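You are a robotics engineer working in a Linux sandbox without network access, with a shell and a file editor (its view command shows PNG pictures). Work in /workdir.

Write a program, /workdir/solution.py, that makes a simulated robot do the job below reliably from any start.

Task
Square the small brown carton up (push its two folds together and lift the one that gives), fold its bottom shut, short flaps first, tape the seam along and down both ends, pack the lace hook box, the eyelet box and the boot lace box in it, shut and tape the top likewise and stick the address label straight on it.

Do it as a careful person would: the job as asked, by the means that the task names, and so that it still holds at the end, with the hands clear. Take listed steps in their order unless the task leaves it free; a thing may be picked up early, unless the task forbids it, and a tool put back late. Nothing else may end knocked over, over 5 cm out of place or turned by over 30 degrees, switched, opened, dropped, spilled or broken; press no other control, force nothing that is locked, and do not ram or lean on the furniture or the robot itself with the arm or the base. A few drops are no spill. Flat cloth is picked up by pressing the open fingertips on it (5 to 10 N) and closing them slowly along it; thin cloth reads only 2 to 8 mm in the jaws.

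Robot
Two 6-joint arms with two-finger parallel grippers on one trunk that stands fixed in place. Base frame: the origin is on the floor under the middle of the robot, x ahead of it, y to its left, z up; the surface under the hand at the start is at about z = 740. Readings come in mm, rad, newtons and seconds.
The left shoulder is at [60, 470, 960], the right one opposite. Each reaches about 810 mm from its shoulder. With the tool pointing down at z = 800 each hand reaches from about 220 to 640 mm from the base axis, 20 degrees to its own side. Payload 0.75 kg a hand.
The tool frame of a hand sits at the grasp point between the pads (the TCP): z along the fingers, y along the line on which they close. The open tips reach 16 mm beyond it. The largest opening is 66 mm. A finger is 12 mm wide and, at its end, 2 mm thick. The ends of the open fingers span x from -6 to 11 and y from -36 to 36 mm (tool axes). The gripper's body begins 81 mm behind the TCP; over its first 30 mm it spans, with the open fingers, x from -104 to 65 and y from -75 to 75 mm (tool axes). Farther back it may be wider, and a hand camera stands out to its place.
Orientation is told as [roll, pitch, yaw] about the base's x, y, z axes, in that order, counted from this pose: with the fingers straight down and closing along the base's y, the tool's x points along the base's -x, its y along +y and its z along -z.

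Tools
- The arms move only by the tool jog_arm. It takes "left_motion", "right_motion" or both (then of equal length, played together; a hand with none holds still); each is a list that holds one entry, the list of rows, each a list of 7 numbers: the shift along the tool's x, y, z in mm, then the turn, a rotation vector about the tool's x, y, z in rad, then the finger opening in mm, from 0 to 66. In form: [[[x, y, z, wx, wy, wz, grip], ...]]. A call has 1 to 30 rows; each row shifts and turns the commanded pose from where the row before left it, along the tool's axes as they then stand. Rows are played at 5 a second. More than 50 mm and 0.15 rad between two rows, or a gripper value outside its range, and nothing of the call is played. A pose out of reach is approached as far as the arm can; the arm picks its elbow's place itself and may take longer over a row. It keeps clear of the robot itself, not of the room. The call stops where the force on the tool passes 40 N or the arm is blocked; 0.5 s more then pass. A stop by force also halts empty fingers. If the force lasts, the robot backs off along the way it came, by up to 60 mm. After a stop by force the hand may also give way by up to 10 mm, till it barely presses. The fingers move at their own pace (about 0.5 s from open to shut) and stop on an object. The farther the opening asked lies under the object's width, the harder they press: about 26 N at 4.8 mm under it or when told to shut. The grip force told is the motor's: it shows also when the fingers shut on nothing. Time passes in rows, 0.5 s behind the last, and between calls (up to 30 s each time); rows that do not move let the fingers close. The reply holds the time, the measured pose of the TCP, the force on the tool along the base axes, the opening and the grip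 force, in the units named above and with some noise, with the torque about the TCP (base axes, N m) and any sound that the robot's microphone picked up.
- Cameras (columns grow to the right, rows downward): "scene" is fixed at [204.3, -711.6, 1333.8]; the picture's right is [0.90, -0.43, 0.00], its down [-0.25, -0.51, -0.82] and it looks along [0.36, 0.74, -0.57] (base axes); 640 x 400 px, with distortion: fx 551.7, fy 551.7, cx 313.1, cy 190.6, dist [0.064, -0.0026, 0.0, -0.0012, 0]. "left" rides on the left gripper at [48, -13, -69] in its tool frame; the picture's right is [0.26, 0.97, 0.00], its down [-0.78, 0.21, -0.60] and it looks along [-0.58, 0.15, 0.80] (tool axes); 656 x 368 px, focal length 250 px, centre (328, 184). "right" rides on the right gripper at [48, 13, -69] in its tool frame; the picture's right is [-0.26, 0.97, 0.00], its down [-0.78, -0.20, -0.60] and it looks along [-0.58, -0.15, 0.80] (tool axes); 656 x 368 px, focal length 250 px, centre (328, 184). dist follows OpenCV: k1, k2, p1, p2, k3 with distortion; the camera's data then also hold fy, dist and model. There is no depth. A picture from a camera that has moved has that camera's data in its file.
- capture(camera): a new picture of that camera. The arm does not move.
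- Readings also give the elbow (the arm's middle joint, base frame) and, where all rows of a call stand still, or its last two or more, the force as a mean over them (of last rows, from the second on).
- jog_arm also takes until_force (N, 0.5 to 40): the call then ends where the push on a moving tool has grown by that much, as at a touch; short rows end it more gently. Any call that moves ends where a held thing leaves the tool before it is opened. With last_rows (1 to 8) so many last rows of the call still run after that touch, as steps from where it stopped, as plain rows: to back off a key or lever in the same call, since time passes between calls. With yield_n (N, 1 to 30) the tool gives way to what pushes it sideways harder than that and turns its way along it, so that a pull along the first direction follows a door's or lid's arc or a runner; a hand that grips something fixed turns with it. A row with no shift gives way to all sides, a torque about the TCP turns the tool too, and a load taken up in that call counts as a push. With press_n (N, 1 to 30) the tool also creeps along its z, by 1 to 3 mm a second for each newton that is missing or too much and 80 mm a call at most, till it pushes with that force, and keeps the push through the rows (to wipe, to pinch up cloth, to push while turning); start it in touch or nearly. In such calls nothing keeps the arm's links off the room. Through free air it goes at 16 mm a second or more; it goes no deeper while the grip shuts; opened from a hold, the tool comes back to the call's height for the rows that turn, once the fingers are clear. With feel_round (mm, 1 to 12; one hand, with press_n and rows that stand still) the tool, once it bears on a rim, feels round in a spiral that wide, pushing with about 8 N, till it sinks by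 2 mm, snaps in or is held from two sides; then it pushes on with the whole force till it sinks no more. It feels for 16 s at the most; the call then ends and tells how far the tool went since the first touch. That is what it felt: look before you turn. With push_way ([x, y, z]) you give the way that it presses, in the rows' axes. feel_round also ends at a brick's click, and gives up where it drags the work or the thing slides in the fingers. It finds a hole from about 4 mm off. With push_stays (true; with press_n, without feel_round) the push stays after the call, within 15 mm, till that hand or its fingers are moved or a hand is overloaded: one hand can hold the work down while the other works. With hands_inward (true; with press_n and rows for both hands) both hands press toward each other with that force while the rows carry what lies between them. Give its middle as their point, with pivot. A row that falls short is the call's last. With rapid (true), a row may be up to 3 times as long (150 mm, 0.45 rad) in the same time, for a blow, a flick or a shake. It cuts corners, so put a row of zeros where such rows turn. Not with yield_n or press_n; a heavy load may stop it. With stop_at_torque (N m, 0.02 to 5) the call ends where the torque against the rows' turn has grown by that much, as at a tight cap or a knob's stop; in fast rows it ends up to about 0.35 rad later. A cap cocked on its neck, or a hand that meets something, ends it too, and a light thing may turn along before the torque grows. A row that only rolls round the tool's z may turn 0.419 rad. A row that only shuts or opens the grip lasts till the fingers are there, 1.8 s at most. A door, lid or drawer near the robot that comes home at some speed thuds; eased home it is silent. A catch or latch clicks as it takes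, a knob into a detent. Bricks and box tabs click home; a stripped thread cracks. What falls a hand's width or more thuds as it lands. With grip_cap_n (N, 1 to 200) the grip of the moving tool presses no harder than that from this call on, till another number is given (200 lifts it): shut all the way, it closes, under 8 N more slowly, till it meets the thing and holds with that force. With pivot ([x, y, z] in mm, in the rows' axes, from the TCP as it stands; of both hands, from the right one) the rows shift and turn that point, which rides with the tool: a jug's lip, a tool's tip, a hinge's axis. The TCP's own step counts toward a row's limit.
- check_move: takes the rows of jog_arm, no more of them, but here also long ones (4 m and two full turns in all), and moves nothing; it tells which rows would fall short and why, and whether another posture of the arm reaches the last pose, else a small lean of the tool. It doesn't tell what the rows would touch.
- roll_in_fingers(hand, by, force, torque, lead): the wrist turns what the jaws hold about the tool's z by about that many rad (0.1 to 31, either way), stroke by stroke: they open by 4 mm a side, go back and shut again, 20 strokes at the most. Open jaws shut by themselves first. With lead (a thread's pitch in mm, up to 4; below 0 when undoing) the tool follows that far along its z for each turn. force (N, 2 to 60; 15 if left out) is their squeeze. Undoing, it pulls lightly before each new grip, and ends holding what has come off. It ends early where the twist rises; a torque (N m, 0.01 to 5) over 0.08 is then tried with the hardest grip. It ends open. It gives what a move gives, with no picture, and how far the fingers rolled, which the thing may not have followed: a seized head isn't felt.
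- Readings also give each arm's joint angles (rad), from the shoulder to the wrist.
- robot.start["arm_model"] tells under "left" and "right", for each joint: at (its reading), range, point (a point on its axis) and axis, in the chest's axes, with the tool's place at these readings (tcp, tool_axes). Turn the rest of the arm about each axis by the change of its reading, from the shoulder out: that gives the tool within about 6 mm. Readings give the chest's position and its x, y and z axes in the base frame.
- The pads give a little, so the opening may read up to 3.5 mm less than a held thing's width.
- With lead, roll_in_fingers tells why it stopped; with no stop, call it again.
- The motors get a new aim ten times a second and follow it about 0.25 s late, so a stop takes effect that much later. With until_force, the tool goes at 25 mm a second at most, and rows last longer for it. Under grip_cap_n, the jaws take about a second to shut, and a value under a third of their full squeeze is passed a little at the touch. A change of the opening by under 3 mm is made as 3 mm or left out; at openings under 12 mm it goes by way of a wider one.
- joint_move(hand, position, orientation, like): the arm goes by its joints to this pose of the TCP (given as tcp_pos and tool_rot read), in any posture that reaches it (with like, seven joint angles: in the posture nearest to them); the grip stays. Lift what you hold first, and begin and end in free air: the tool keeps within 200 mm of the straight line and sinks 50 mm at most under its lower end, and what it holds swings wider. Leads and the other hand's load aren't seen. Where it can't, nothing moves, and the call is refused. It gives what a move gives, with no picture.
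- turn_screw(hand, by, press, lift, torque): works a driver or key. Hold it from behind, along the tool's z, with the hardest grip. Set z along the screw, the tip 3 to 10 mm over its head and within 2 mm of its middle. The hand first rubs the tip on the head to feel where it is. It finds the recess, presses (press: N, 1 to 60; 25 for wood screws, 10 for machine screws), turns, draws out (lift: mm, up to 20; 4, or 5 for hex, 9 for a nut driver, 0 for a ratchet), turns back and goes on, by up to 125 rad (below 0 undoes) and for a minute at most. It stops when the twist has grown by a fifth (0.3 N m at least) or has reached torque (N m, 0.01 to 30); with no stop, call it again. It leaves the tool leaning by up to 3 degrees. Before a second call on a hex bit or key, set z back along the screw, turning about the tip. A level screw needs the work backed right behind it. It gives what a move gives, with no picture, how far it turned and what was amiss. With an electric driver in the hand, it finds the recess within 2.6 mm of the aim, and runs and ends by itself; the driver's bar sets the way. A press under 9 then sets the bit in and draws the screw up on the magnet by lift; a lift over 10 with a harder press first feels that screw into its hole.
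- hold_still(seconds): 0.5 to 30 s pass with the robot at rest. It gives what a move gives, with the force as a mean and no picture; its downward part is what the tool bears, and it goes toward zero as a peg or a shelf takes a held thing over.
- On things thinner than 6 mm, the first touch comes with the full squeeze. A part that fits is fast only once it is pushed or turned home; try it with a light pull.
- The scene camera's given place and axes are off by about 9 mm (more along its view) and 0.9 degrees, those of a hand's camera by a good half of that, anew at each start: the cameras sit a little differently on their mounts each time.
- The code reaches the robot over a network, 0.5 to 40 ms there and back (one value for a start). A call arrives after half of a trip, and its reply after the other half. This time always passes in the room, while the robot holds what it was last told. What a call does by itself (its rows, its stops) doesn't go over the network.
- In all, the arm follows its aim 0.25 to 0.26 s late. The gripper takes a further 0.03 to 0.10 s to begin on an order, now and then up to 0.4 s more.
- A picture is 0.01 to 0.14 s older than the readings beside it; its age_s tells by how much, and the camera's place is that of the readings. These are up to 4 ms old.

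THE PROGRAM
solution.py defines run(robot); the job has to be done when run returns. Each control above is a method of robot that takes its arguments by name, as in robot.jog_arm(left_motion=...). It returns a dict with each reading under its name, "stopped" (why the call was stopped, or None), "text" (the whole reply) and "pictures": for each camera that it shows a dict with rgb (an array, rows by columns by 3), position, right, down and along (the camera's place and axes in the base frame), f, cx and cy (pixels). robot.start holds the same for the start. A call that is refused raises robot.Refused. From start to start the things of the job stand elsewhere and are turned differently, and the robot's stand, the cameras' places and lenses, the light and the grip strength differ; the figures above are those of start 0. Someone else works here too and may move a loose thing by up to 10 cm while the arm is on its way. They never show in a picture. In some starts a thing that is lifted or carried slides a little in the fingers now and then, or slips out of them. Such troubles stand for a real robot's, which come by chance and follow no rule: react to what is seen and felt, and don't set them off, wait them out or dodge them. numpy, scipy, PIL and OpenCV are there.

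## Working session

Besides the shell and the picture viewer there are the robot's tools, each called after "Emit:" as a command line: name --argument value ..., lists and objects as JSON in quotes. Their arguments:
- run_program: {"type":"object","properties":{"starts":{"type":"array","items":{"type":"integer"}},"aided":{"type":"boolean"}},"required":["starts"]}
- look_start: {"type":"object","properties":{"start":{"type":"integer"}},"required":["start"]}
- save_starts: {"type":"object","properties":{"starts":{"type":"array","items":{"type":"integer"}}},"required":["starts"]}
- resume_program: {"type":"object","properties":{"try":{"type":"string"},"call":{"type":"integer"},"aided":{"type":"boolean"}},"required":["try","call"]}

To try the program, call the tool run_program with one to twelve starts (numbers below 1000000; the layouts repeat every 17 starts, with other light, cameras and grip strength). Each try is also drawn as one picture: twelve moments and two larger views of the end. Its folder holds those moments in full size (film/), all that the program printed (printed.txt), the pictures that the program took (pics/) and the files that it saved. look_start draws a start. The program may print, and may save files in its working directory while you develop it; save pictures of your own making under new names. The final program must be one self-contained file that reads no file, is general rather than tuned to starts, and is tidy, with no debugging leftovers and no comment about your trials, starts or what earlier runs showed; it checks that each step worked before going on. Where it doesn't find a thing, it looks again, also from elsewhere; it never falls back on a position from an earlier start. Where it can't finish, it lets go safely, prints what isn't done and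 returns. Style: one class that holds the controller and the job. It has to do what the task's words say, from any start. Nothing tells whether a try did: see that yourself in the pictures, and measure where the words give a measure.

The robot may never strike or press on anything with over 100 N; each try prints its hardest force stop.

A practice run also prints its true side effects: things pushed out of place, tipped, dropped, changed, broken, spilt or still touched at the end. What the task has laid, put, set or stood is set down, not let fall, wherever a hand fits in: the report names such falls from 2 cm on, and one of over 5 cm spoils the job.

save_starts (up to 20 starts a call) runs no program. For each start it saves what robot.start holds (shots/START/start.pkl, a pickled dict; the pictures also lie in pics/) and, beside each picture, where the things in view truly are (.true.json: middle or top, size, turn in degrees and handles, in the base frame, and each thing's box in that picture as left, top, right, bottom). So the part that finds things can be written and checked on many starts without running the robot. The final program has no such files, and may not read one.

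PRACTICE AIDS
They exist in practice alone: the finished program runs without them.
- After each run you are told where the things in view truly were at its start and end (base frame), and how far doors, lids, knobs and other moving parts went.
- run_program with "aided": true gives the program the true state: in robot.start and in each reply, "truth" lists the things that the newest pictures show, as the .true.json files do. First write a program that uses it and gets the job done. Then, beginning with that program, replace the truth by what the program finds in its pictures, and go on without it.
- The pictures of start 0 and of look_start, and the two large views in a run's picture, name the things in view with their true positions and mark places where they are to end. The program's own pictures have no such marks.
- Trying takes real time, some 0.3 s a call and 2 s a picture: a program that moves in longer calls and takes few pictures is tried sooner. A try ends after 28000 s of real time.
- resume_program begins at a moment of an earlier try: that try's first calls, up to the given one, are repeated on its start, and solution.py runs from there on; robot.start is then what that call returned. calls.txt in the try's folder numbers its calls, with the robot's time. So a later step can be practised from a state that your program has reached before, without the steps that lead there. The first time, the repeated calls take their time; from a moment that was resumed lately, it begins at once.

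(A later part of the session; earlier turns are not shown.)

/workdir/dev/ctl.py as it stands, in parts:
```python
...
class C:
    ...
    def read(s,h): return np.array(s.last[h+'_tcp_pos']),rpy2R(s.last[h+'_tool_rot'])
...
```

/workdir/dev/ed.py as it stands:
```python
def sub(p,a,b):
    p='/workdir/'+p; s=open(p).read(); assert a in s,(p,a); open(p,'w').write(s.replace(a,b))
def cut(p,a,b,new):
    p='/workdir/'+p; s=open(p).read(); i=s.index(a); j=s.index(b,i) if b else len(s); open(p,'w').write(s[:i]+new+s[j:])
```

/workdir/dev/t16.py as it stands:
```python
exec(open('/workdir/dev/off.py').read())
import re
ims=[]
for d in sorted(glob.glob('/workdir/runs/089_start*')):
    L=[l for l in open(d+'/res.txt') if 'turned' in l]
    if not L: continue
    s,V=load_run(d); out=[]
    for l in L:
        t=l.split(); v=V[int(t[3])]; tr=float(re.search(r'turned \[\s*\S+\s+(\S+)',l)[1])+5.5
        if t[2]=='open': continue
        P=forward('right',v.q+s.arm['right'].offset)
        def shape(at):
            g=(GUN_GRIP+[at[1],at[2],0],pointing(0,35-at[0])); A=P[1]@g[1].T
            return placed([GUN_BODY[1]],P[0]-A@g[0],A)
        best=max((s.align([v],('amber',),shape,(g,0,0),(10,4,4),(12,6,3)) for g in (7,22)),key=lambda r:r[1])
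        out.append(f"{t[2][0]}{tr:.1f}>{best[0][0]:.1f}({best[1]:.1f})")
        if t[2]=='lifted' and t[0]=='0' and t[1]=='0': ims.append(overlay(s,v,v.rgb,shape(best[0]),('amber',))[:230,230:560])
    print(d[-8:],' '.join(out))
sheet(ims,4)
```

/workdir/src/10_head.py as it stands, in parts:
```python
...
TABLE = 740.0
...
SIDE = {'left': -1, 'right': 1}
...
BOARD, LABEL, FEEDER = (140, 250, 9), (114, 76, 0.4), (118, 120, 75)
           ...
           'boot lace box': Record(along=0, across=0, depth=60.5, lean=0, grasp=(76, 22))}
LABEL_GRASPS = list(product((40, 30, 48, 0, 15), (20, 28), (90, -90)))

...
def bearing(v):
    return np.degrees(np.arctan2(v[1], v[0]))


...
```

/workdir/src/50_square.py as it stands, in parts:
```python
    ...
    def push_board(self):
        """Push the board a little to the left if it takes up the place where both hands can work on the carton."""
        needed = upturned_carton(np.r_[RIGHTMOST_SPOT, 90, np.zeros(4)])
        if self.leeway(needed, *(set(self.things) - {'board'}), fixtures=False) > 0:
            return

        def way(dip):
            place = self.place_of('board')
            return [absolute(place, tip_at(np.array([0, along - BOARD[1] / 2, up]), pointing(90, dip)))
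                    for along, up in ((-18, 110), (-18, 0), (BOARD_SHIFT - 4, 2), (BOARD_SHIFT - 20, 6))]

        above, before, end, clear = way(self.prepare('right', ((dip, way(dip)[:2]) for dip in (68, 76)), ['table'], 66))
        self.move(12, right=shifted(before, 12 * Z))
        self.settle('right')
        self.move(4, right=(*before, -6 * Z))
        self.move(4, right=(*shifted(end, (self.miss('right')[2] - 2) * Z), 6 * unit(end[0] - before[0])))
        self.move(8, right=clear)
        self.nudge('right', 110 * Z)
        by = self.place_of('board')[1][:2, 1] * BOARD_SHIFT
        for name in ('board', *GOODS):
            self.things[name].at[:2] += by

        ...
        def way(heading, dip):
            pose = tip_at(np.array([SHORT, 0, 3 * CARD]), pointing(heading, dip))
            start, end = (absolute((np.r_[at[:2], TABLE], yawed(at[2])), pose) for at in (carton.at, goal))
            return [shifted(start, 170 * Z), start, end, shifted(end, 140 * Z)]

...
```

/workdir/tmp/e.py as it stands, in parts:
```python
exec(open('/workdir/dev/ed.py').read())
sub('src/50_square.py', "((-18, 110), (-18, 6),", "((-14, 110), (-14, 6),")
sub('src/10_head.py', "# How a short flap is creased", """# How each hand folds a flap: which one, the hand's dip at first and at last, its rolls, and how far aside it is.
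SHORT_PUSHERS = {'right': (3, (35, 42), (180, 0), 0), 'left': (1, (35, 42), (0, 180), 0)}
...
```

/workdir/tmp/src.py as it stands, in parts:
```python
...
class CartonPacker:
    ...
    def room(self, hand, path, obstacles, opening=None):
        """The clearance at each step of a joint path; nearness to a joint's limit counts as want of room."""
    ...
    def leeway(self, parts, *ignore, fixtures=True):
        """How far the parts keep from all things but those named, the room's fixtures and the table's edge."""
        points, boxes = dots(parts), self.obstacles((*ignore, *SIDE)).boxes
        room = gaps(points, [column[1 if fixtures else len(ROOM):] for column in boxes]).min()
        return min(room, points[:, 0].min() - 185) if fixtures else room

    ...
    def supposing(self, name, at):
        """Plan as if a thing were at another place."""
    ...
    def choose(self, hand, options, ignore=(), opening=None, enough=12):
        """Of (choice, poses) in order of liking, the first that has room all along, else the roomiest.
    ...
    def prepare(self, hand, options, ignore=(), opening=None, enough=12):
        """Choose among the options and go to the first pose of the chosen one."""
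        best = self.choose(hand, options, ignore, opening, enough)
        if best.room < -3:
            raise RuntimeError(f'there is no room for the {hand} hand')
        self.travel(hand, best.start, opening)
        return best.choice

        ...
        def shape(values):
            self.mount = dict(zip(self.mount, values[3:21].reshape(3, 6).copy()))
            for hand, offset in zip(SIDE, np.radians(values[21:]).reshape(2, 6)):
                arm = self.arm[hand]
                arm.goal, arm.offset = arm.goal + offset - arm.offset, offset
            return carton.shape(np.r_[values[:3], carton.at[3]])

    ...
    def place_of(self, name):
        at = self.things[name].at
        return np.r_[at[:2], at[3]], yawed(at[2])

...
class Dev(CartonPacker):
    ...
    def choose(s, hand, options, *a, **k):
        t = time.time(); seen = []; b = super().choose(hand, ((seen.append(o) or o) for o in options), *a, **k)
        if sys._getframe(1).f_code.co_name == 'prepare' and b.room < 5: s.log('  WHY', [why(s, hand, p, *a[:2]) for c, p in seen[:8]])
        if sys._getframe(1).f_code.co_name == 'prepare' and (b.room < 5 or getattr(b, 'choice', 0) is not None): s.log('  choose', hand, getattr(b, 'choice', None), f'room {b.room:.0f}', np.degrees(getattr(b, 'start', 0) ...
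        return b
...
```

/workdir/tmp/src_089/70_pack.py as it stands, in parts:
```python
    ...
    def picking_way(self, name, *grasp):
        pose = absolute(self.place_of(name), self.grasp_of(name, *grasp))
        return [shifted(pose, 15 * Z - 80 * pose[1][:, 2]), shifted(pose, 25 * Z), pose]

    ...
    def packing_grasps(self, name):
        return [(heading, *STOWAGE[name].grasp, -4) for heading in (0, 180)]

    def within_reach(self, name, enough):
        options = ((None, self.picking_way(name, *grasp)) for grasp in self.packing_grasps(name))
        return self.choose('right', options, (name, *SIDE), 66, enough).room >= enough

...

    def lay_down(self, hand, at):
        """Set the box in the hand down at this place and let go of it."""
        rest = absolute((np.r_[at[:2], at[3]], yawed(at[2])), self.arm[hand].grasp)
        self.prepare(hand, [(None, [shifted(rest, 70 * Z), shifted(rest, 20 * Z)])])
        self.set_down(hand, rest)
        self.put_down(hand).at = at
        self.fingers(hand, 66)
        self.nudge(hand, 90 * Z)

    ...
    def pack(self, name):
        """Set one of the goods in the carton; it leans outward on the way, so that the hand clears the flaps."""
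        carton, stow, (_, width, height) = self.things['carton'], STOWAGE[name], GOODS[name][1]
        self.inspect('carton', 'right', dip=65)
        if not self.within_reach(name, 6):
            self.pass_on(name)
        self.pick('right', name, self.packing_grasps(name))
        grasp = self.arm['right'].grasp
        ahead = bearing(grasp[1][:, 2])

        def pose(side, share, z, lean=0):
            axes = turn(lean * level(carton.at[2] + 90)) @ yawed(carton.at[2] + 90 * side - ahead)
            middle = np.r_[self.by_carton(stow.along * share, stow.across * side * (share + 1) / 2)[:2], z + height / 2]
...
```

View /workdir/tmp/v.png

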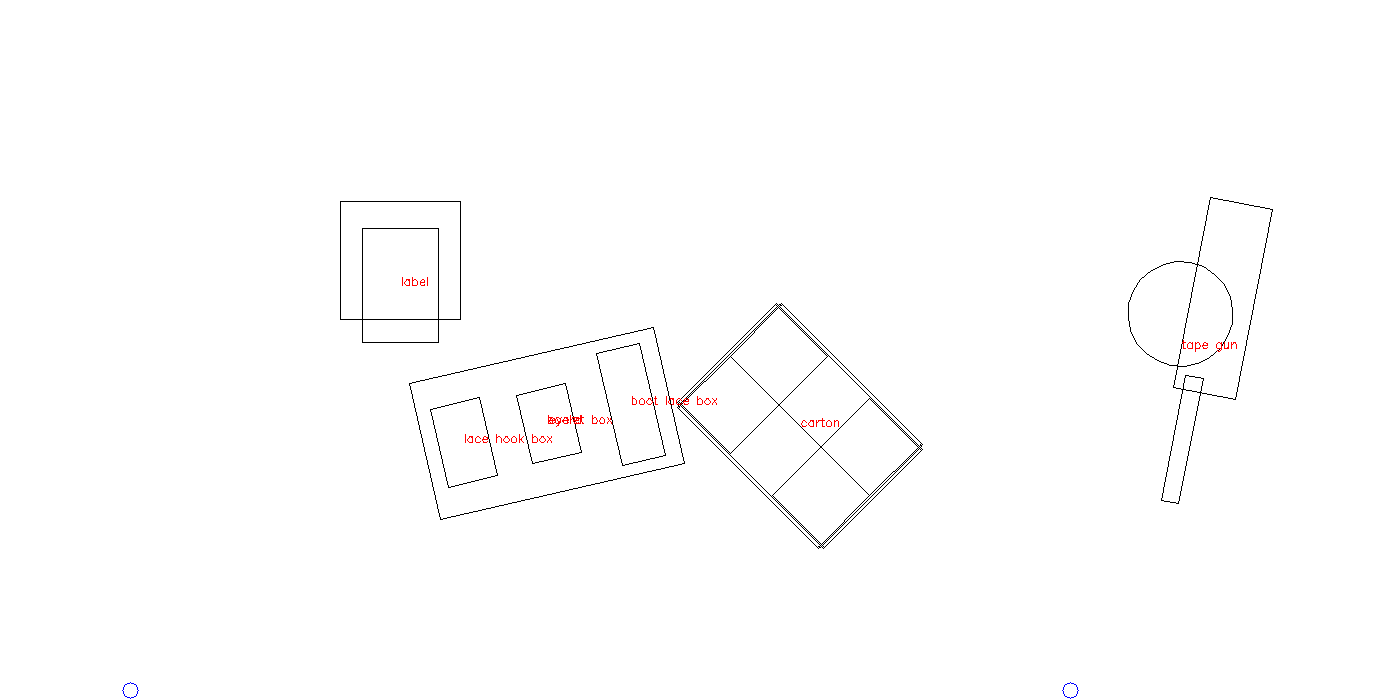

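```bash
cd /workdir && python3 - <<'EOF'
exec(open('/workdir/dev/ed.py').read())
cut('src/70_pack.py', "    def within_reach(self, name, enough):", "    def lay_down(self, hand, at):", '''    def fitting(self, hand, name, grasps, enough):
        """Those of the grasps for which the hand has this much room."""
        return [grasp for grasp in grasps if self.choose(
            hand, [(None, self.picking_way(name, *grasp))], (name, *SIDE), 66, enough).room >= enough]

    def passing_place(self, name):
        """A free place on the board or the table that both hands reach, and the left hand's grasps that fit it."""
        middle, axes = self.place_of('board')
        spots = [(*(middle + axes[:, 1] * off)[:2], bearing(axes[:, 0]), TABLE + BOARD[2]) for off in (-85, 85, 0)]
        spots += sorted(product(range(260, 560, 20), range(-100, 120, 20), (0, -30, 30, -60, 60), [TABLE]),
                        key=lambda spot: abs(spot[1] + 20) + abs(spot[2]) / 2 + abs(spot[0] - 300) / 8)
        for enough in (9, 4, 0):
            grasps = self.fitting('left', name, PASSING_GRASPS, enough)
            for at in np.array(spots, float) if grasps else []:
                with self.supposing(name, at):
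                    below = ['board'] if at[3] > TABLE else []
                    if (self.leeway(self.things[name].shape(at), name, *below) > 2 * enough
                            and self.fitting('right', name, self.packing_grasps(name), enough + 4)
                            and self.fitting('left', name, grasps, enough)):
                        return at, self.fitting('left', name, grasps, enough)
        raise RuntimeError(f'there is no place to pass the {name} on')

''')
sub('src/70_pack.py', "        if not self.within_reach(name, 6):", "        if not self.fitting('right', name, self.packing_grasps(name), 6):")
sub('src/10_head.py', "LABEL_GRASPS =", "PASSING_GRASPS = [(heading, dip, beyond, depth) for dip, beyond, depth in ((70, 0, 2), (55, 0, 2), (45, -15, 4), (36, -22, 6))\n                  for heading in (0, 180)]\nLABEL_GRASPS =")
EOF
timeout 560 dev/mall.sh 2>&1 | tail -40
```

```text
0 ok drag[-45. -27.] B[ 0. 20.  4.] U[ 379. -160.   29.] T[0. 0. 0.] 971s cpu8
1 ok drag[-12.   3.] B[0. 0. 0.] U[ 379. -180.   29.] T[0. 0. 0.] 969s cpu8
2 ok drag[ -7. -18.] B[0. 0. 0.] U[ 369. -180.   25.] T[0. 0. 0.] 948s cpu10
3 ok drag[-25.  37.] B[0. 0. 0.] U[ 369. -180.   25.] T[0. 0. 0.] 1019s cpu8
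4 ok drag[-11.   1.] B[0. 0. 0.] U[ 369. -230.   25.] T[0. 0. 0.] 1003s cpu13
5 ok drag[-0. -1.] B[0. 0. 0.] U[ 369. -210.   25.] T[0. 0. 0.] 918s cpu10
6 ok drag[-6. 27.] B[0. 0. 0.] U[ 369. -180.   25.] T[0. 0. 0.] 992s cpu8
7 ok drag[-10. -30.] B[0. 0. 0.] U[ 379. -180.   29.] T[0. 0. 0.] 1031s cpu10
8 ok drag[ 0. -1.] B[0. 0. 0.] U[ 369. -180.   25.] T[0. 0. 0.] 1005s cpu8
9 ok drag[-18.  20.] B[0. 0. 0.] U[ 369. -180.   25.] T[0. 0. 0.] 1037s cpu10
10 ok drag[ 20. -17.] B[0. 0. 0.] U[ 369. -210.   25.] T[0. 0. 0.] 948s cpu11
11 ok drag[-3.  9.] B[ 0. 10.  8.] U[ 389. -140.   25.] T[0. 0. 0.] 1012s cpu12
12 ok drag[-38. -11.] B[0. 0. 0.] U[ 369. -180.   25.] T[0. 0. 0.] 975s cpu9
13 ok drag[-10. -33.] B[0. 0. 0.] U[ 379. -180.   29.] T[0. 0. 0.] 956s cpu7
14 ok drag[-0. -1.] B[0. 0. 0.] U[ 339. -200.   25.] T[0. 0. 0.] 952s cpu8
15 ok drag[-52.  53.] B[0. 0. 0.] U[ 369. -180.   25.] T[0. 0. 0.] 1026s cpu8
16 ok push_board:r-3(carton#13/s11@5/6) drag[-67.   6.] B[  0. -10.  -4.] U[ 369. -190.   25.] T[ 10. -20.  -8.] pick:l3(carton#11/s16@3/6) 982s cpu14
```

```bash
cd /workdir && python3 - <<'EOF'
exec(open('/workdir/dev/ed.py').read())
sub('src/50_square.py', """        above, before, end, clear = way(self.prepare('right', ((dip, way(dip)[:2]) for dip in (68, 76)), ['table'], 66))
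""", """        ways = ((dip, way(dip)[:2]) for dip in (68, 76))
        _, before, end, clear = way(self.prepare('right', ways, ['table', 'carton'], 66))
""")
EOF
dev/b.sh dev/j3.py && echo none > tmp/stop
```

```text
(no output)
```

Emit:
run_program --starts '[101,102,103,104,105,107,109,111,113,115,116,117]' --aided true

```text
start 101: the program ran to its end; ended at 1538 s after 808 calls; force stops 0; side effects: none; picture: runs/090_start101/film.png
truly, at the start (base frame, mm): small brown carton middle [407.0, -247.0, 742.0], turned -100.0 degrees; lace hook box middle [366.0, 99.0, 766.0], turned -77.0 degrees; small brown carton inside top [363.0, -239.0, 813.0], turned -100.0 degrees; eyelet box middle [385.0, 14.0, 765.0], turned -77.0 degrees; boot lace box middle [404.0, -68.0, 764.0], turned -77.0 degrees; address label middle [534.0, 87.0, 815.0], turned -91.0 degrees; goods board middle [385.0, 16.0, 744.0], turned -77.0 degrees; small brown carton back wall middle [382.0, -384.0, 751.0], turned to 178.0 degrees (shut 90.0, open 0.0); small brown carton back top flap middle [467.0, -400.0, 751.0], turned to 0.0 degrees (shut 90.0, open 0.0); small brown carton right wall middle [376.0, -414.0, 744.0], turned to 2.0 degrees (shut 90.0, open 0.0); small brown carton right top flap middle [457.0, -429.0, 744.0], turned to -0.0 degrees (shut 90.0, open 0.0); small brown carton back bottom flap middle [297.0, -369.0, 751.0], turned to 0.0 degrees (shut 90.0, open 0.0); small brown carton right bottom flap middle [295.0, -399.0, 744.0], turned to -0.0 degrees (shut 90.0, open 0.0); small brown carton front top flap middle [492.0, -262.0, 742.0], turned to 0.0 degrees (shut 90.0, open 0.0); small brown carton left wall middle [412.0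, -217.0, 748.0], turned to 2.0 degrees (shut 90.0, open 0.0); label feeder middle [560.0, 87.0, 777.0], turned -91.0 degrees
truly, at the end (base frame, mm): address label middle [365.0, -205.0, 845.0], turned 135.0 degrees; small brown carton left top flap middle [323.0, -249.0, 839.0], turned to 90.4 degrees (shut 90.0, open 0.0); small brown carton left wall middle [298.0, -275.0, 792.0], turned to 87.2 degrees (shut 90.0, open 0.0); small brown carton back top flap middle [399.0, -228.0, 843.0], turned to 90.2 degrees (shut 90.0, open 0.0); small brown carton front top flap middle [344.0, -180.0, 843.0], turned to 90.3 degrees (shut 90.0, open 0.0); edge fence middle [543.0, 502.0, 769.0], turned -180.0 degrees; small brown carton back wall middle [424.0, -253.0, 792.0], turned to 92.8 degrees (shut 90.0, open 0.0); striker plate middle [543.0, 564.0, 765.0], turned -180.0 degrees; red tape gun middle [464.0, -603.0, 769.0], turned -21.0 degrees; plate board middle [543.0, 568.0, 750.0], turned -90.0 degrees
truly, parts that move: small brown carton back wall turns from 90 (shut) to 0 (open) degrees: 178 at the start, 46 to 178 on the way, 92.8 at the end; small brown carton back top flap turns from 90 (shut) to 0 (open) degrees: 0 at the start, -2.2 to 90.4 on the way, 90.2 at the end; small brown carton right wall turns from 90 (shut) to 0 (open) degrees: 2 at the start, 2 to 134 on the way, 87.2 at the end; small brown carton right top flap turns from 90 (shut) to 0 (open) degrees: -0 at the start, -0 to 145.4 on the way, 90 at the end; small brown carton back bottom flap turns from 90 (shut) to 0 (open) degrees: 0 at the start, -19.8 to 90.4 on the way, 90 at the end; small brown carton right bottom flap turns from 90 (shut) to 0 (open) degrees: -0 at the start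, -0 to 151.9 on the way, 89.7 at the end; small brown carton front top flap turns from 90 (shut) to 0 (open) degrees: 0 at the start, 0 to 90.4 on the way, 90.3 at the end; small brown carton left wall turns from 90 (shut) to 0 (open) degrees: 2 at the start, 2 to 134 on the way, 87.2 at the end
Trouble in tape1: the move was stopped (out of reach).

start 102: the program ran to its end; ended at 1196 s after 595 calls; force stops 0; side effects: none; picture: runs/090_start102/film.png
truly, at the start (base frame, mm): small brown carton middle [475.0, -49.0, 742.0], turned -81.0 degrees; lace hook box middle [338.0, 154.0, 766.0], turned 86.0 degrees; small brown carton inside top [431.0, -57.0, 813.0], turned -81.0 degrees; eyelet box middle [344.0, 241.0, 765.0], turned 86.0 degrees; boot lace box middle [350.0, 325.0, 764.0], turned 86.0 degrees; address label middle [514.0, 203.0, 815.0], turned -82.0 degrees; goods board middle [344.0, 239.0, 744.0], turned 86.0 degrees; label feeder middle [539.0, 206.0, 777.0], turned -82.0 degrees; small brown carton left bottom flap middle [389.0, -33.0, 748.0], turned to 0.0 degrees (shut 90.0, open 0.0); small brown carton front bottom flap middle [390.0, -63.0, 742.0], turned to 0.0 degrees (shut 90.0, open 0.0); small brown carton back bottom flap middle [413.0, -201.0, 751.0], turned to 0.0 degrees (shut 90.0, open 0.0); small brown carton left wall middle [470.0, -20.0, 748.0], turned to 2.0 degrees (shut 90.0, open 0.0); small brown carton right bottom flap middle [422.0, -230.0, 744.0], turned to -0.0 degrees (shut 90.0, open 0.0); small brown carton back wall middle [498.0, -187.0, 751.0], turned to 178.0 degrees (shut 90.0, open 0.0); small brown carton right wall middle [503.0, -217.0, 744.0], turned to 2.0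 degrees (shut 90.0, open 0.0); small brown carton left top flap middle [552.0, -6.0, 748.0], turned to 0.0 degrees (shut 90.0, open 0.0)
truly, at the end (base frame, mm): small brown carton middle [307.0, -99.0, 861.0], turned -130.0 degrees; lace hook box middle [338.0, 154.0, 766.0], turned 86.0 degrees; small brown carton inside top [361.0, -146.0, 906.0], turned -130.0 degrees; eyelet box middle [344.0, 241.0, 765.0], turned 86.0 degrees; boot lace box middle [350.0, 325.0, 764.0], turned 86.0 degrees; address label middle [514.0, 203.0, 815.0], turned -82.0 degrees; red tape gun middle [472.0, -429.0, 767.0], turned -38.0 degrees; edge fence middle [543.0, 602.0, 769.0], turned -180.0 degrees; orange t-shirt middle [458.0, -848.0, 783.0], its own corners (two of the hem, then the upper outer ends) [[551.0, -839.0, 744.0], [446.0, -867.0, 742.0], [559.0, -735.0, 749.0], [526.0, -907.0, 741.0]], the middle of its top edge [346.0, -815.0, 744.0], 12% lying open; striker plate middle [543.0, 664.0, 765.0], turned -180.0 degrees; goods board middle [344.0, 239.0, 744.0], turned 86.0 degrees; small brown carton right bottom flap middle [317.0, -199.0, 906.0], turned to 93.5 degrees (shut 90.0, open 0.0)
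truly, parts that move: small brown carton left bottom flap turns from 90 (shut) to 0 (open) degrees: 0 at the start, 0 to 152.6 on the way, 92.4 at the end; small brown carton front bottom flap turns from 90 (shut) to 0 (open) degrees: 0 at the start, 0 to 90.4 on the way, 90.4 at the end; small brown carton back bottom flap turns from 90 (shut) to 0 (open) degrees: 0 at the start, -7.7 to 90.5 on the way, 90.3 at the end; small brown carton left wall turns from 90 (shut) to 0 (open) degrees: 2 at the start, 2 to 135 on the way, 87.5 at the end; small brown carton right bottom flap turns from 90 (shut) to 0 (open) degrees: -0 at the start, -0 to 154.6 on the way, 93.5 at the end; small brown carton back wall turns from 90 (shut) to 0 (open) degrees: 178 at the start, 45 to 178 on the way, 92.5 at the end; small brown carton right wall turns from 90 (shut) to 0 (open) degrees: 2 at the start, 2 to 135 on the way, 87.5 at the end; small brown carton left top flap turns from 90 (shut) to 0 (open) degrees: 0 at the start, 0 to 0 on the way, -0 at the end
Trouble in tape1: the tape did not stick.
Trouble in tape1: the right arm cannot reach its place.
Trouble in tape1: the move was stopped (stopped in row 12 (right hand): the held thing left the tool; the commanded pose is now the measured one).
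Trouble in tape1: there is no room for the right hand.

start 103: the program ran to its end; ended at 1623 s after 842 calls; force stops 0; side effects: none; picture: runs/090_start103/film.png
truly, at the start (base frame, mm): small brown carton middle [366.0, -154.0, 742.0], turned -81.0 degrees; lace hook box middle [353.0, 269.0, 766.0], turned -95.0 degrees; small brown carton inside top [322.0, -161.0, 813.0], turned -81.0 degrees; eyelet box middle [346.0, 183.0, 765.0], turned -95.0 degrees; boot lace box middle [338.0, 99.0, 764.0], turned -95.0 degrees; address label middle [506.0, 170.0, 815.0], turned -81.0 degrees; small brown carton left wall middle [362.0, -125.0, 748.0], turned to 2.0 degrees (shut 90.0, open 0.0); small brown carton left bottom flap middle [280.0, -137.0, 748.0], turned to 0.0 degrees (shut 90.0, open 0.0); small brown carton front bottom flap middle [281.0, -167.0, 742.0], turned to 0.0 degrees (shut 90.0, open 0.0); small brown carton left top flap middle [443.0, -112.0, 748.0], turned to 0.0 degrees (shut 90.0, open 0.0); small brown carton front top flap middle [452.0, -141.0, 742.0], turned to 0.0 degrees (shut 90.0, open 0.0); small brown carton back wall middle [388.0, -293.0, 751.0], turned to 178.0 degrees (shut 90.0, open 0.0); small brown carton back bottom flap middle [302.0, -306.0, 751.0], turned to 0.0 degrees (shut 90.0, open 0.0); small brown carton back top flap middle [473.0, -280.0, 751.0], turned to 0.0 degrees (shut 90.0, open 0.0); goods board middle [346.0, 185.0, 744.0], turned -95.0 degrees; label feeder middle [532.0, 174.0, 777.0], turned -81.0 degrees
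truly, at the end (base frame, mm): small brown carton middle [310.0, -130.0, 792.0], turned 54.0 degrees; address label middle [365.0, -160.0, 845.0], turned 143.0 degrees; small brown carton left wall middle [310.0, -253.0, 792.0], turned to 87.7 degrees (shut 90.0, open 0.0); small brown carton left top flap middle [329.0, -223.0, 837.0], turned to 93.4 degrees (shut 90.0, open 0.0); edge fence middle [543.0, 602.0, 769.0], turned -180.0 degrees; red tape gun middle [495.0, -486.0, 769.0], turned 8.0 degrees; small brown carton back top flap middle [400.0, -189.0, 843.0], turned to 90.1 degrees (shut 90.0, open 0.0); plate board middle [543.0, 668.0, 750.0], turned -90.0 degrees
truly, parts that move: small brown carton left wall turns from 90 (shut) to 0 (open) degrees: 2 at the start, 2 to 135 on the way, 87.7 at the end; small brown carton left bottom flap turns from 90 (shut) to 0 (open) degrees: 0 at the start, 0 to 152.9 on the way, 89.7 at the end; small brown carton front bottom flap turns from 90 (shut) to 0 (open) degrees: 0 at the start, -1.1 to 90.4 on the way, 90 at the end; small brown carton left top flap turns from 90 (shut) to 0 (open) degrees: 0 at the start, 0 to 154.2 on the way, 93.4 at the end; small brown carton front top flap turns from 90 (shut) to 0 (open) degrees: 0 at the start, -0.1 to 90.5 on the way, 90.4 at the end; small brown carton back wall turns from 90 (shut) to 0 (open) degrees: 178 at the start, 45 to 178 on the way, 92.3 at the end; small brown carton back bottom flap turns from 90 (shut) to 0 (open) degrees: 0 at the start, -18.1 to 90.5 on the way, 90 at the end; small brown carton back top flap turns from 90 (shut) to 0 (open) degrees: 0 at the start, -2 to 90.4 on the way, 90.1 at the end
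Trouble in tape1: the move was stopped (stopped in row 8 (right hand): the held thing left the tool; the commanded pose is now the measured one).
Trouble in tape2: the tape did not stick.

start 104: the program ran to its end; ended at 1511 s after 792 calls; force stops 0; side effects: none; picture: runs/090_start104/film.png
truly, at the start (base frame, mm): small brown carton middle [422.0, -148.0, 742.0], turned -95.0 degrees; lace hook box middle [377.0, 133.0, 766.0], turned 98.0 degrees; small brown carton inside top [378.0, -144.0, 814.0], turned -95.0 degrees; eyelet box middle [365.0, 219.0, 765.0], turned 98.0 degrees; boot lace box middle [353.0, 302.0, 764.0], turned 98.0 degrees; address label middle [516.0, 83.0, 815.0], turned -82.0 degrees; goods board middle [365.0, 217.0, 744.0], turned 98.0 degrees; label feeder middle [541.0, 87.0, 777.0], turned -82.0 degrees; small brown carton left bottom flap middle [342.0, -111.0, 748.0], turned to 0.0 degrees (shut 90.0, open 0.0); small brown carton front bottom flap middle [336.0, -141.0, 742.0], turned to -0.0 degrees (shut 90.0, open 0.0); small brown carton left wall middle [425.0, -118.0, 748.0], turned to 2.0 degrees (shut 90.0, open 0.0); small brown carton back bottom flap middle [324.0, -280.0, 751.0], turned to 0.0 degrees (shut 90.0, open 0.0); small brown carton right bottom flap middle [325.0, -310.0, 744.0], turned to -0.0 degrees (shut 90.0, open 0.0); small brown carton back wall middle [410.0, -288.0, 751.0], turned to 178.0 degrees (shut 90.0, open 0.0); small brown carton left top flap middle [507.0, -125.0, 748.0], turned to 0.0 degrees (shut 90.0, open 0.0); small brown carton right wall middle [407.0, -318.0, 744.0], turned to 2.0 degrees (shut 90.0, open 0.0)
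truly, at the end (base frame, mm): small brown carton middle [328.0, -147.0, 792.0], turned 50.0 degrees; address label middle [393.0, -201.0, 845.0], turned -42.0 degrees; edge fence middle [543.0, 502.0, 769.0], turned -180.0 degrees; striker plate middle [543.0, 564.0, 765.0], turned -180.0 degrees; plate board middle [543.0, 568.0, 750.0], turned -90.0 degrees; small brown carton left wall middle [319.0, -269.0, 792.0], turned to 87.3 degrees (shut 90.0, open 0.0); small brown carton left top flap middle [341.0, -241.0, 837.0], turned to 93.6 degrees (shut 90.0, open 0.0); red tape gun middle [518.0, -600.0, 769.0], turned -31.0 degrees
truly, parts that move: small brown carton left bottom flap turns from 90 (shut) to 0 (open) degrees: 0 at the start, 0 to 152.1 on the way, 89.7 at the end; small brown carton front bottom flap turns from 90 (shut) to 0 (open) degrees: -0 at the start, -0 to 90.4 on the way, 90 at the end; small brown carton left wall turns from 90 (shut) to 0 (open) degrees: 2 at the start, 2 to 134.8 on the way, 87.3 at the end; small brown carton back bottom flap turns from 90 (shut) to 0 (open) degrees: 0 at the start, -19.6 to 90.5 on the way, 90 at the end; small brown carton right bottom flap turns from 90 (shut) to 0 (open) degrees: -0 at the start, -0 to 155.3 on the way, 89.7 at the end; small brown carton back wall turns from 90 (shut) to 0 (open) degrees: 178 at the start, 45.2 to 178 on the way, 92.7 at the end; small brown carton left top flap turns from 90 (shut) to 0 (open) degrees: 0 at the start, 0 to 154.4 on the way, 93.6 at the end; small brown carton right wall turns from 90 (shut) to 0 (open) degrees: 2 at the start, 2 to 134.8 on the way, 87.3 at the end

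start 105: the program ran to its end; ended at 1317 s after 680 calls; force stops 0; side effects: none; picture: runs/090_start105/film.png
truly, at the start (base frame, mm): small brown carton middle [440.0, -278.0, 742.0], turned -76.0 degrees; lace hook box middle [321.0, 122.0, 766.0], turned 88.0 degrees; small brown carton inside top [397.0, -289.0, 813.0], turned -76.0 degrees; eyelet box middle [324.0, 209.0, 765.0], turned 88.0 degrees; boot lace box middle [326.0, 293.0, 764.0], turned 88.0 degrees; address label middle [532.0, 33.0, 815.0], turned -90.0 degrees; small brown carton left bottom flap middle [353.0, -269.0, 748.0], turned to 0.0 degrees (shut 90.0, open 0.0); small brown carton front bottom flap middle [356.0, -299.0, 742.0], turned to 0.0 degrees (shut 90.0, open 0.0); small brown carton left wall middle [433.0, -249.0, 748.0], turned to 2.0 degrees (shut 90.0, open 0.0); small brown carton left top flap middle [513.0, -230.0, 748.0], turned to 0.0 degrees (shut 90.0, open 0.0); small brown carton back bottom flap middle [389.0, -435.0, 751.0], turned to 0.0 degrees (shut 90.0, open 0.0); goods board middle [324.0, 207.0, 744.0], turned 88.0 degrees; small brown carton front top flap middle [524.0, -258.0, 742.0], turned to 0.0 degrees (shut 90.0, open 0.0); label feeder middle [558.0, 33.0, 777.0], turned -90.0 degrees; small brown carton back wall middle [473.0, -414.0, 751.0], turned to 178.0 degrees (shut 90.0, open 0.0); small brown carton right bottom flap middle [400.0, -463.0, 744.0], turned to -0.0 degrees (shut 90.0, open 0.0)
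truly, at the end (base frame, mm): small brown carton middle [295.0, -153.0, 792.0], turned 52.0 degrees; boot lace box middle [359.0, -187.0, 795.0], turned -125.0 degrees; address label middle [532.0, 33.0, 815.0], turned -90.0 degrees; small brown carton left top flap middle [292.0, -275.0, 875.0], turned to -0.0 degrees (shut 90.0, open 0.0); edge fence middle [543.0, 502.0, 769.0], turned -180.0 degrees; striker plate middle [543.0, 564.0, 765.0], turned -180.0 degrees; red tape gun middle [449.0, -606.0, 769.0], turned 11.0 degrees; plate board middle [543.0, 568.0, 750.0], turned -90.0 degrees; small brown carton left wall middle [292.0, -275.0, 792.0], turned to 87.3 degrees (shut 90.0, open 0.0)
truly, parts that move: small brown carton left bottom flap turns from 90 (shut) to 0 (open) degrees: 0 at the start, 0 to 158.7 on the way, 90 at the end; small brown carton front bottom flap turns from 90 (shut) to 0 (open) degrees: 0 at the start, 0 to 90.5 on the way, 90.3 at the end; small brown carton left wall turns from 90 (shut) to 0 (open) degrees: 2 at the start, 2 to 135 on the way, 87.3 at the end; small brown carton left top flap turns from 90 (shut) to 0 (open) degrees: 0 at the start, 0 to 0 on the way, -0 at the end; small brown carton back bottom flap turns from 90 (shut) to 0 (open) degrees: 0 at the start, -18.9 to 90.5 on the way, 90 at the end; small brown carton front top flap turns from 90 (shut) to 0 (open) degrees: 0 at the start, 0 to 3.4 on the way, 0.3 at the end; small brown carton back wall turns from 90 (shut) to 0 (open) degrees: 178 at the start, 45 to 178 on the way, 92.7 at the end; small brown carton right bottom flap turns from 90 (shut) to 0 (open) degrees: -0 at the start, -0 to 155 on the way, 90 at the end
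Trouble in pack2: the boot lace box is not in the carton.
Trouble in pack2: there is no place to pass the boot lace box on.
Trouble in pack2: there is no place to pass the boot lace box on.
Trouble in pack2: there is no place to pass the boot lace box on.

start 107: the program ran to its end; ended at 795 s after 407 calls; force stops 0; side effects: findings front bottom is still touched; tape gun is still touched; picture: runs/090_start107/film.png
truly, at the start (base frame, mm): small brown carton middle [405.0, -157.0, 742.0], turned -93.0 degrees; lace hook box middle [316.0, 203.0, 766.0], turned -86.0 degrees; small brown carton inside top [361.0, -155.0, 813.0], turned -93.0 degrees; eyelet box middle [321.0, 117.0, 765.0], turned -86.0 degrees; boot lace box middle [327.0, 33.0, 764.0], turned -86.0 degrees; address label middle [461.0, 171.0, 815.0], turned -101.0 degrees; label feeder middle [486.0, 167.0, 777.0], turned -101.0 degrees; goods board middle [321.0, 119.0, 744.0], turned -86.0 degrees; small brown carton left bottom flap middle [325.0, -122.0, 748.0], turned to 0.0 degrees (shut 90.0, open 0.0); small brown carton front bottom flap middle [319.0, -152.0, 742.0], turned to 0.0 degrees (shut 90.0, open 0.0); small brown carton left wall middle [407.0, -127.0, 748.0], turned to 2.0 degrees (shut 90.0, open 0.0); small brown carton back bottom flap middle [312.0, -292.0, 751.0], turned to 0.0 degrees (shut 90.0, open 0.0); polishing cloth middle [671.0, 188.0, 761.0], its own corners [[624.0, 144.0, 745.0], [671.0, 98.0, 745.0], [729.0, 233.0, 745.0], [609.0, 202.0, 752.0]], 22% lying open; small brown carton left top flap middle [489.0, -131.0, 748.0], turned to 0.0 degrees (shut 90.0, open 0.0); small brown carton back wall middle [398.0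, -297.0, 751.0], turned to 178.0 degrees (shut 90.0, open 0.0); small brown carton front top flap middle [492.0, -162.0, 742.0], turned to 0.0 degrees (shut 90.0, open 0.0)
truly, at the end (base frame, mm): small brown carton middle [285.0, -133.0, 861.0], turned -136.0 degrees; lace hook box middle [316.0, 203.0, 766.0], turned -86.0 degrees; small brown carton inside top [335.0, -184.0, 906.0], turned -136.0 degrees; eyelet box middle [321.0, 117.0, 765.0], turned -86.0 degrees; boot lace box middle [327.0, 33.0, 764.0], turned -86.0 degrees; address label middle [461.0, 171.0, 815.0], turned -101.0 degrees; small brown carton front bottom flap middle [310.0, -158.0, 912.0], turned to 90.4 degrees (shut 90.0, open 0.0); small brown carton left bottom flap middle [380.0, -139.0, 907.0], turned to 91.2 degrees (shut 90.0, open 0.0); small brown carton back bottom flap middle [356.0, -214.0, 912.0], turned to 90.4 degrees (shut 90.0, open 0.0); small brown carton right bottom flap middle [287.0, -233.0, 906.0], turned to 93.1 degrees (shut 90.0, open 0.0); red tape gun middle [381.0, -149.0, 1074.0], turned 42.0 degrees; small brown carton left wall middle [407.0, -116.0, 861.0], turned to 87.5 degrees (shut 90.0, open 0.0); small brown carton right wall middle [260.0, -257.0, 861.0], turned to 87.5 degrees (shut 90.0, open 0.0); small brown carton back wall middle [381.0, -240.0, 861.0], turned to 92.5 degrees (shut 90.0, open 0.0); small brown carton front top flap middle [286.0, -133.0, 775.0], turned to 1.1 degrees (shut 90.0, open 0.0); small brown carton left top flap middle [407.0, -116.0, 779.0], turned to -0.0 degrees (shut 90.0, open 0.0)
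truly, parts that move: small brown carton left bottom flap turns from 90 (shut) to 0 (open) degrees: 0 at the start, 0 to 150.6 on the way, 91.2 at the end; small brown carton front bottom flap turns from 90 (shut) to 0 (open) degrees: 0 at the start, -3 to 90.4 on the way, 90.4 at the end; small brown carton left wall turns from 90 (shut) to 0 (open) degrees: 2 at the start, 2 to 133.4 on the way, 87.5 at the end; small brown carton back bottom flap turns from 90 (shut) to 0 (open) degrees: 0 at the start, -17.7 to 90.5 on the way, 90.4 at the end; small brown carton left top flap turns from 90 (shut) to 0 (open) degrees: 0 at the start, 0 to 0 on the way, -0 at the end; small brown carton back wall turns from 90 (shut) to 0 (open) degrees: 178 at the start, 46.6 to 178 on the way, 92.5 at the end; small brown carton front top flap turns from 90 (shut) to 0 (open) degrees: 0 at the start, 0 to 2.9 on the way, 1.1 at the end; small brown carton right bottom flap turns from 90 (shut) to 0 (open) degrees: -0 at the start, -0 to 153.6 on the way, 93.1 at the end
Trouble in tape1: the tape did not stick.
EXC                                            ~~~~~~^~~
TypeError: unsupported operand type(s) for +: 'NoneType' and 'int'

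start 109: the program ran to its end; ended at 1004 s after 434 calls; force stops 0; side effects: none; picture: runs/090_start109/film.png
truly, at the start (base frame, mm): small brown carton middle [440.0, -61.0, 742.0], turned -93.0 degrees; lace hook box middle [322.0, 318.0, 766.0], turned -87.0 degrees; small brown carton inside top [395.0, -58.0, 813.0], turned -93.0 degrees; eyelet box middle [327.0, 231.0, 765.0], turned -87.0 degrees; boot lace box middle [331.0, 147.0, 764.0], turned -87.0 degrees; address label middle [522.0, 281.0, 815.0], turned -90.0 degrees; small brown carton left bottom flap middle [359.0, -26.0, 748.0], turned to 0.0 degrees (shut 90.0, open 0.0); small brown carton front bottom flap middle [353.0, -56.0, 742.0], turned to 0.0 degrees (shut 90.0, open 0.0); small brown carton back bottom flap middle [346.0, -196.0, 751.0], turned to 0.0 degrees (shut 90.0, open 0.0); small brown carton left wall middle [441.0, -31.0, 748.0], turned to 2.0 degrees (shut 90.0, open 0.0); small brown carton back wall middle [432.0, -200.0, 751.0], turned to 178.0 degrees (shut 90.0, open 0.0); small brown carton left top flap middle [524.0, -35.0, 748.0], turned to 0.0 degrees (shut 90.0, open 0.0); small brown carton front top flap middle [526.0, -65.0, 742.0], turned to 0.0 degrees (shut 90.0, open 0.0); goods board middle [327.0, 233.0, 744.0], turned -87.0 degrees; small brown carton back top flap middle [518.0, -205.0, 751.0], turned to 0.0 degrees (shut 90.0, open 0.0); label feeder middle [548.0, 282.0, 777.0], turned -90.0 degrees
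truly, at the end (base frame, mm): small brown carton middle [317.0, -93.0, 861.0], turned -134.0 degrees; lace hook box middle [322.0, 318.0, 766.0], turned -87.0 degrees; small brown carton inside top [369.0, -143.0, 906.0], turned -134.0 degrees; eyelet box middle [327.0, 231.0, 765.0], turned -87.0 degrees; boot lace box middle [331.0, 147.0, 764.0], turned -87.0 degrees; address label middle [522.0, 281.0, 815.0], turned -90.0 degrees; small brown carton right bottom flap middle [322.0, -193.0, 908.0], turned to 91.1 degrees (shut 90.0, open 0.0); small brown carton back bottom flap middle [393.0, -171.0, 912.0], turned to 90.3 degrees (shut 90.0, open 0.0); small brown carton right wall middle [297.0, -218.0, 861.0], turned to 88.6 degrees (shut 90.0, open 0.0); red tape gun middle [479.0, -425.0, 769.0], turned 21.0 degrees; small brown carton back wall middle [418.0, -196.0, 861.0], turned to 91.4 degrees (shut 90.0, open 0.0); small brown carton front bottom flap middle [343.0, -118.0, 912.0], turned to 90.4 degrees (shut 90.0, open 0.0); label feeder middle [548.0, 282.0, 777.0], turned -90.0 degrees; small brown carton right top flap middle [297.0, -218.0, 779.0], turned to 0.0 degrees (shut 90.0, open 0.0); small brown carton left bottom flap middle [413.0, -97.0, 907.0], turned to 92.2 degrees (shut 90.0, open 0.0); goods board middle [327.0, 233.0, 744.0], turned -87.0 degrees
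truly, parts that move: small brown carton left bottom flap turns from 90 (shut) to 0 (open) degrees: 0 at the start, 0 to 150.4 on the way, 92.2 at the end; small brown carton front bottom flap turns from 90 (shut) to 0 (open) degrees: 0 at the start, -0.3 to 90.5 on the way, 90.4 at the end; small brown carton back bottom flap turns from 90 (shut) to 0 (open) degrees: 0 at the start, -17.9 to 90.5 on the way, 90.3 at the end; small brown carton left wall turns from 90 (shut) to 0 (open) degrees: 2 at the start, 2 to 135 on the way, 88.6 at the end; small brown carton back wall turns from 90 (shut) to 0 (open) degrees: 178 at the start, 45 to 178 on the way, 91.4 at the end; small brown carton left top flap turns from 90 (shut) to 0 (open) degrees: 0 at the start, 0 to 0 on the way, -0 at the end; small brown carton front top flap turns from 90 (shut) to 0 (open) degrees: 0 at the start, 0 to 3.6 on the way, 1.9 at the end; small brown carton back top flap turns from 90 (shut) to 0 (open) degrees: 0 at the start, -0.7 to 1.9 on the way, 0.2 at the end
Trouble in turn: there is no free place for the carton.
Trouble in turn: there is no free place for the carton.
Trouble in turn: there is no free place for the carton.
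Trouble in turn: there is no free place for the carton.

start 111: the program ran to its end; ended at 1557 s after 795 calls; force stops 0; side effects: none; picture: runs/090_start111/film.png
truly, at the start (base frame, mm): lace hook box middle [329.0, 137.0, 766.0], turned 91.0 degrees; small brown carton inside top [411.0, -205.0, 813.0], turned -125.0 degrees; eyelet box middle [327.0, 224.0, 765.0], turned 91.0 degrees; boot lace box middle [324.0, 308.0, 764.0], turned 91.0 degrees; address label middle [521.0, 169.0, 815.0], turned -110.0 degrees; small brown carton left bottom flap middle [397.0, -159.0, 748.0], turned to 0.0 degrees (shut 90.0, open 0.0); small brown carton front bottom flap middle [377.0, -182.0, 742.0], turned to 0.0 degrees (shut 90.0, open 0.0); small brown carton left wall middle [465.0, -206.0, 748.0], turned to 2.0 degrees (shut 90.0, open 0.0); small brown carton back bottom flap middle [297.0, -296.0, 751.0], turned to 0.0 degrees (shut 90.0, open 0.0); goods board middle [327.0, 222.0, 744.0], turned 91.0 degrees; small brown carton right bottom flap middle [283.0, -323.0, 744.0], turned to -0.0 degrees (shut 90.0, open 0.0); small brown carton back wall middle [368.0, -346.0, 751.0], turned to 178.0 degrees (shut 90.0, open 0.0); small brown carton left top flap middle [533.0, -253.0, 748.0], turned to 0.0 degrees (shut 90.0, open 0.0); small brown carton right wall middle [350.0, -371.0, 744.0], turned to 2.0 degrees (shut 90.0, open 0.0); small brown carton front top flap middle [518.0, -280.0, 742.0], turned to 0.0 degrees (shut 90.0, open 0.0); label feeder middle [545.0, 160.0, 777.0], turned -110.0 degrees
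truly, at the end (base frame, mm): small brown carton middle [317.0, -133.0, 792.0], turned 57.0 degrees; boot lace box middle [394.0, -165.0, 794.0], turned 58.0 degrees; address label middle [521.0, 169.0, 815.0], turned -110.0 degrees; edge fence middle [543.0, 552.0, 769.0], turned -180.0 degrees; striker plate middle [543.0, 614.0, 765.0], turned -180.0 degrees; plate board middle [543.0, 618.0, 750.0], turned -90.0 degrees; small brown carton left wall middle [322.0, -258.0, 792.0], turned to 89.7 degrees (shut 90.0, open 0.0)
truly, parts that move: small brown carton left bottom flap turns from 90 (shut) to 0 (open) degrees: 0 at the start, 0 to 149.3 on the way, 89.8 at the end; small brown carton front bottom flap turns from 90 (shut) to 0 (open) degrees: 0 at the start, 0 to 90.9 on the way, 90 at the end; small brown carton left wall turns from 90 (shut) to 0 (open) degrees: 2 at the start, 2 to 133.7 on the way, 89.7 at the end; small brown carton back bottom flap turns from 90 (shut) to 0 (open) degrees: 0 at the start, -7.5 to 90.9 on the way, 90 at the end; small brown carton right bottom flap turns from 90 (shut) to 0 (open) degrees: -0 at the start, -0 to 153.8 on the way, 89.7 at the end; small brown carton back wall turns from 90 (shut) to 0 (open) degrees: 178 at the start, 46.3 to 178 on the way, 90.3 at the end; small brown carton left top flap turns from 90 (shut) to 0 (open) degrees: 0 at the start, 0 to 152.6 on the way, 92.6 at the end; small brown carton right wall turns from 90 (shut) to 0 (open) degrees: 2 at the start, 2 to 133.7 on the way, 89.7 at the end
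Trouble in tape2: the tape did not stick.
Trouble in tape2: there is no room for the right hand.
Trouble in tape2: there is no room for the right hand.
Trouble in tape2: there is no room for the right hand.

start 113: the program ran to its end; ended at 1496 s after 733 calls; force stops 0; side effects: none; picture: runs/090_start113/film.png
truly, at the start (base frame, mm): small brown carton middle [418.0, -100.0, 742.0], turned -90.0 degrees; lace hook box middle [369.0, 117.0, 766.0], turned 87.0 degrees; small brown carton inside top [373.0, -100.0, 813.0], turned -90.0 degrees; eyelet box middle [374.0, 204.0, 765.0], turned 86.0 degrees; boot lace box middle [379.0, 288.0, 764.0], turned 86.0 degrees; address label middle [522.0, 220.0, 815.0], turned -90.0 degrees; small brown carton left bottom flap middle [336.0, -70.0, 748.0], turned to 0.0 degrees (shut 90.0, open 0.0); small brown carton front bottom flap middle [332.0, -100.0, 742.0], turned to 0.0 degrees (shut 90.0, open 0.0); small brown carton left wall middle [418.0, -70.0, 748.0], turned to 2.0 degrees (shut 90.0, open 0.0); small brown carton back bottom flap middle [332.0, -240.0, 751.0], turned to 0.0 degrees (shut 90.0, open 0.0); goods board middle [374.0, 202.0, 744.0], turned 87.0 degrees; small brown carton back wall middle [418.0, -240.0, 751.0], turned to 178.0 degrees (shut 90.0, open 0.0); small brown carton right bottom flap middle [336.0, -270.0, 744.0], turned to -0.0 degrees (shut 90.0, open 0.0); small brown carton left top flap middle [500.0, -70.0, 748.0], turned to 0.0 degrees (shut 90.0, open 0.0); small brown carton right wall middle [418.0, -270.0, 744.0], turned to 2.0 degrees (shut 90.0, open 0.0); small brown carton front top flap middle [504.0, -100.0, 742.0], turned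 to 0.0 degrees (shut 90.0, open 0.0)
truly, at the end (base frame, mm): small brown carton middle [325.0, -132.0, 792.0], turned 52.0 degrees; eyelet box middle [393.0, -131.0, 763.0], turned -127.0 degrees; boot lace box middle [401.0, -170.0, 794.0], turned 55.0 degrees; address label middle [522.0, 220.0, 815.0], turned -90.0 degrees; orange t-shirt middle [456.0, -798.0, 784.0], its own corners (two of the hem, then the upper outer ends) [[550.0, -789.0, 744.0], [446.0, -817.0, 742.0], [537.0, -669.0, 752.0], [525.0, -857.0, 741.0]], the middle of its top edge [346.0, -765.0, 744.0], 12% lying open; edge fence middle [543.0, 652.0, 769.0], turned -180.0 degrees; red tape gun middle [462.0, -434.0, 769.0], turned -3.0 degrees
truly, parts that move: small brown carton left bottom flap turns from 90 (shut) to 0 (open) degrees: 0 at the start, 0 to 153.9 on the way, 89.7 at the end; small brown carton front bottom flap turns from 90 (shut) to 0 (open) degrees: 0 at the start, -1.5 to 90.4 on the way, 90 at the end; small brown carton left wall turns from 90 (shut) to 0 (open) degrees: 2 at the start, 2 to 134.3 on the way, 87.3 at the end; small brown carton back bottom flap turns from 90 (shut) to 0 (open) degrees: 0 at the start, -16.5 to 90.4 on the way, 90 at the end; small brown carton back wall turns from 90 (shut) to 0 (open) degrees: 178 at the start, 45.7 to 178 on the way, 92.7 at the end; small brown carton right bottom flap turns from 90 (shut) to 0 (open) degrees: -0 at the start, -0 to 154.4 on the way, 89.7 at the end; small brown carton left top flap turns from 90 (shut) to 0 (open) degrees: 0 at the start, 0 to 153.1 on the way, 92.9 at the end; small brown carton right wall turns from 90 (shut) to 0 (open) degrees: 2 at the start, 2 to 134.3 on the way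, 87.3 at the end
Trouble in tape2: there is no room for the right hand.
Trouble in tape2: there is no room for the right hand.
Trouble in tape2: there is no room for the right hand.
Trouble in tape2: there is no room for the right hand.

start 115: the program ran to its end; ended at 1620 s after 843 calls; force stops 0; side effects: none; picture: runs/090_start115/film.png
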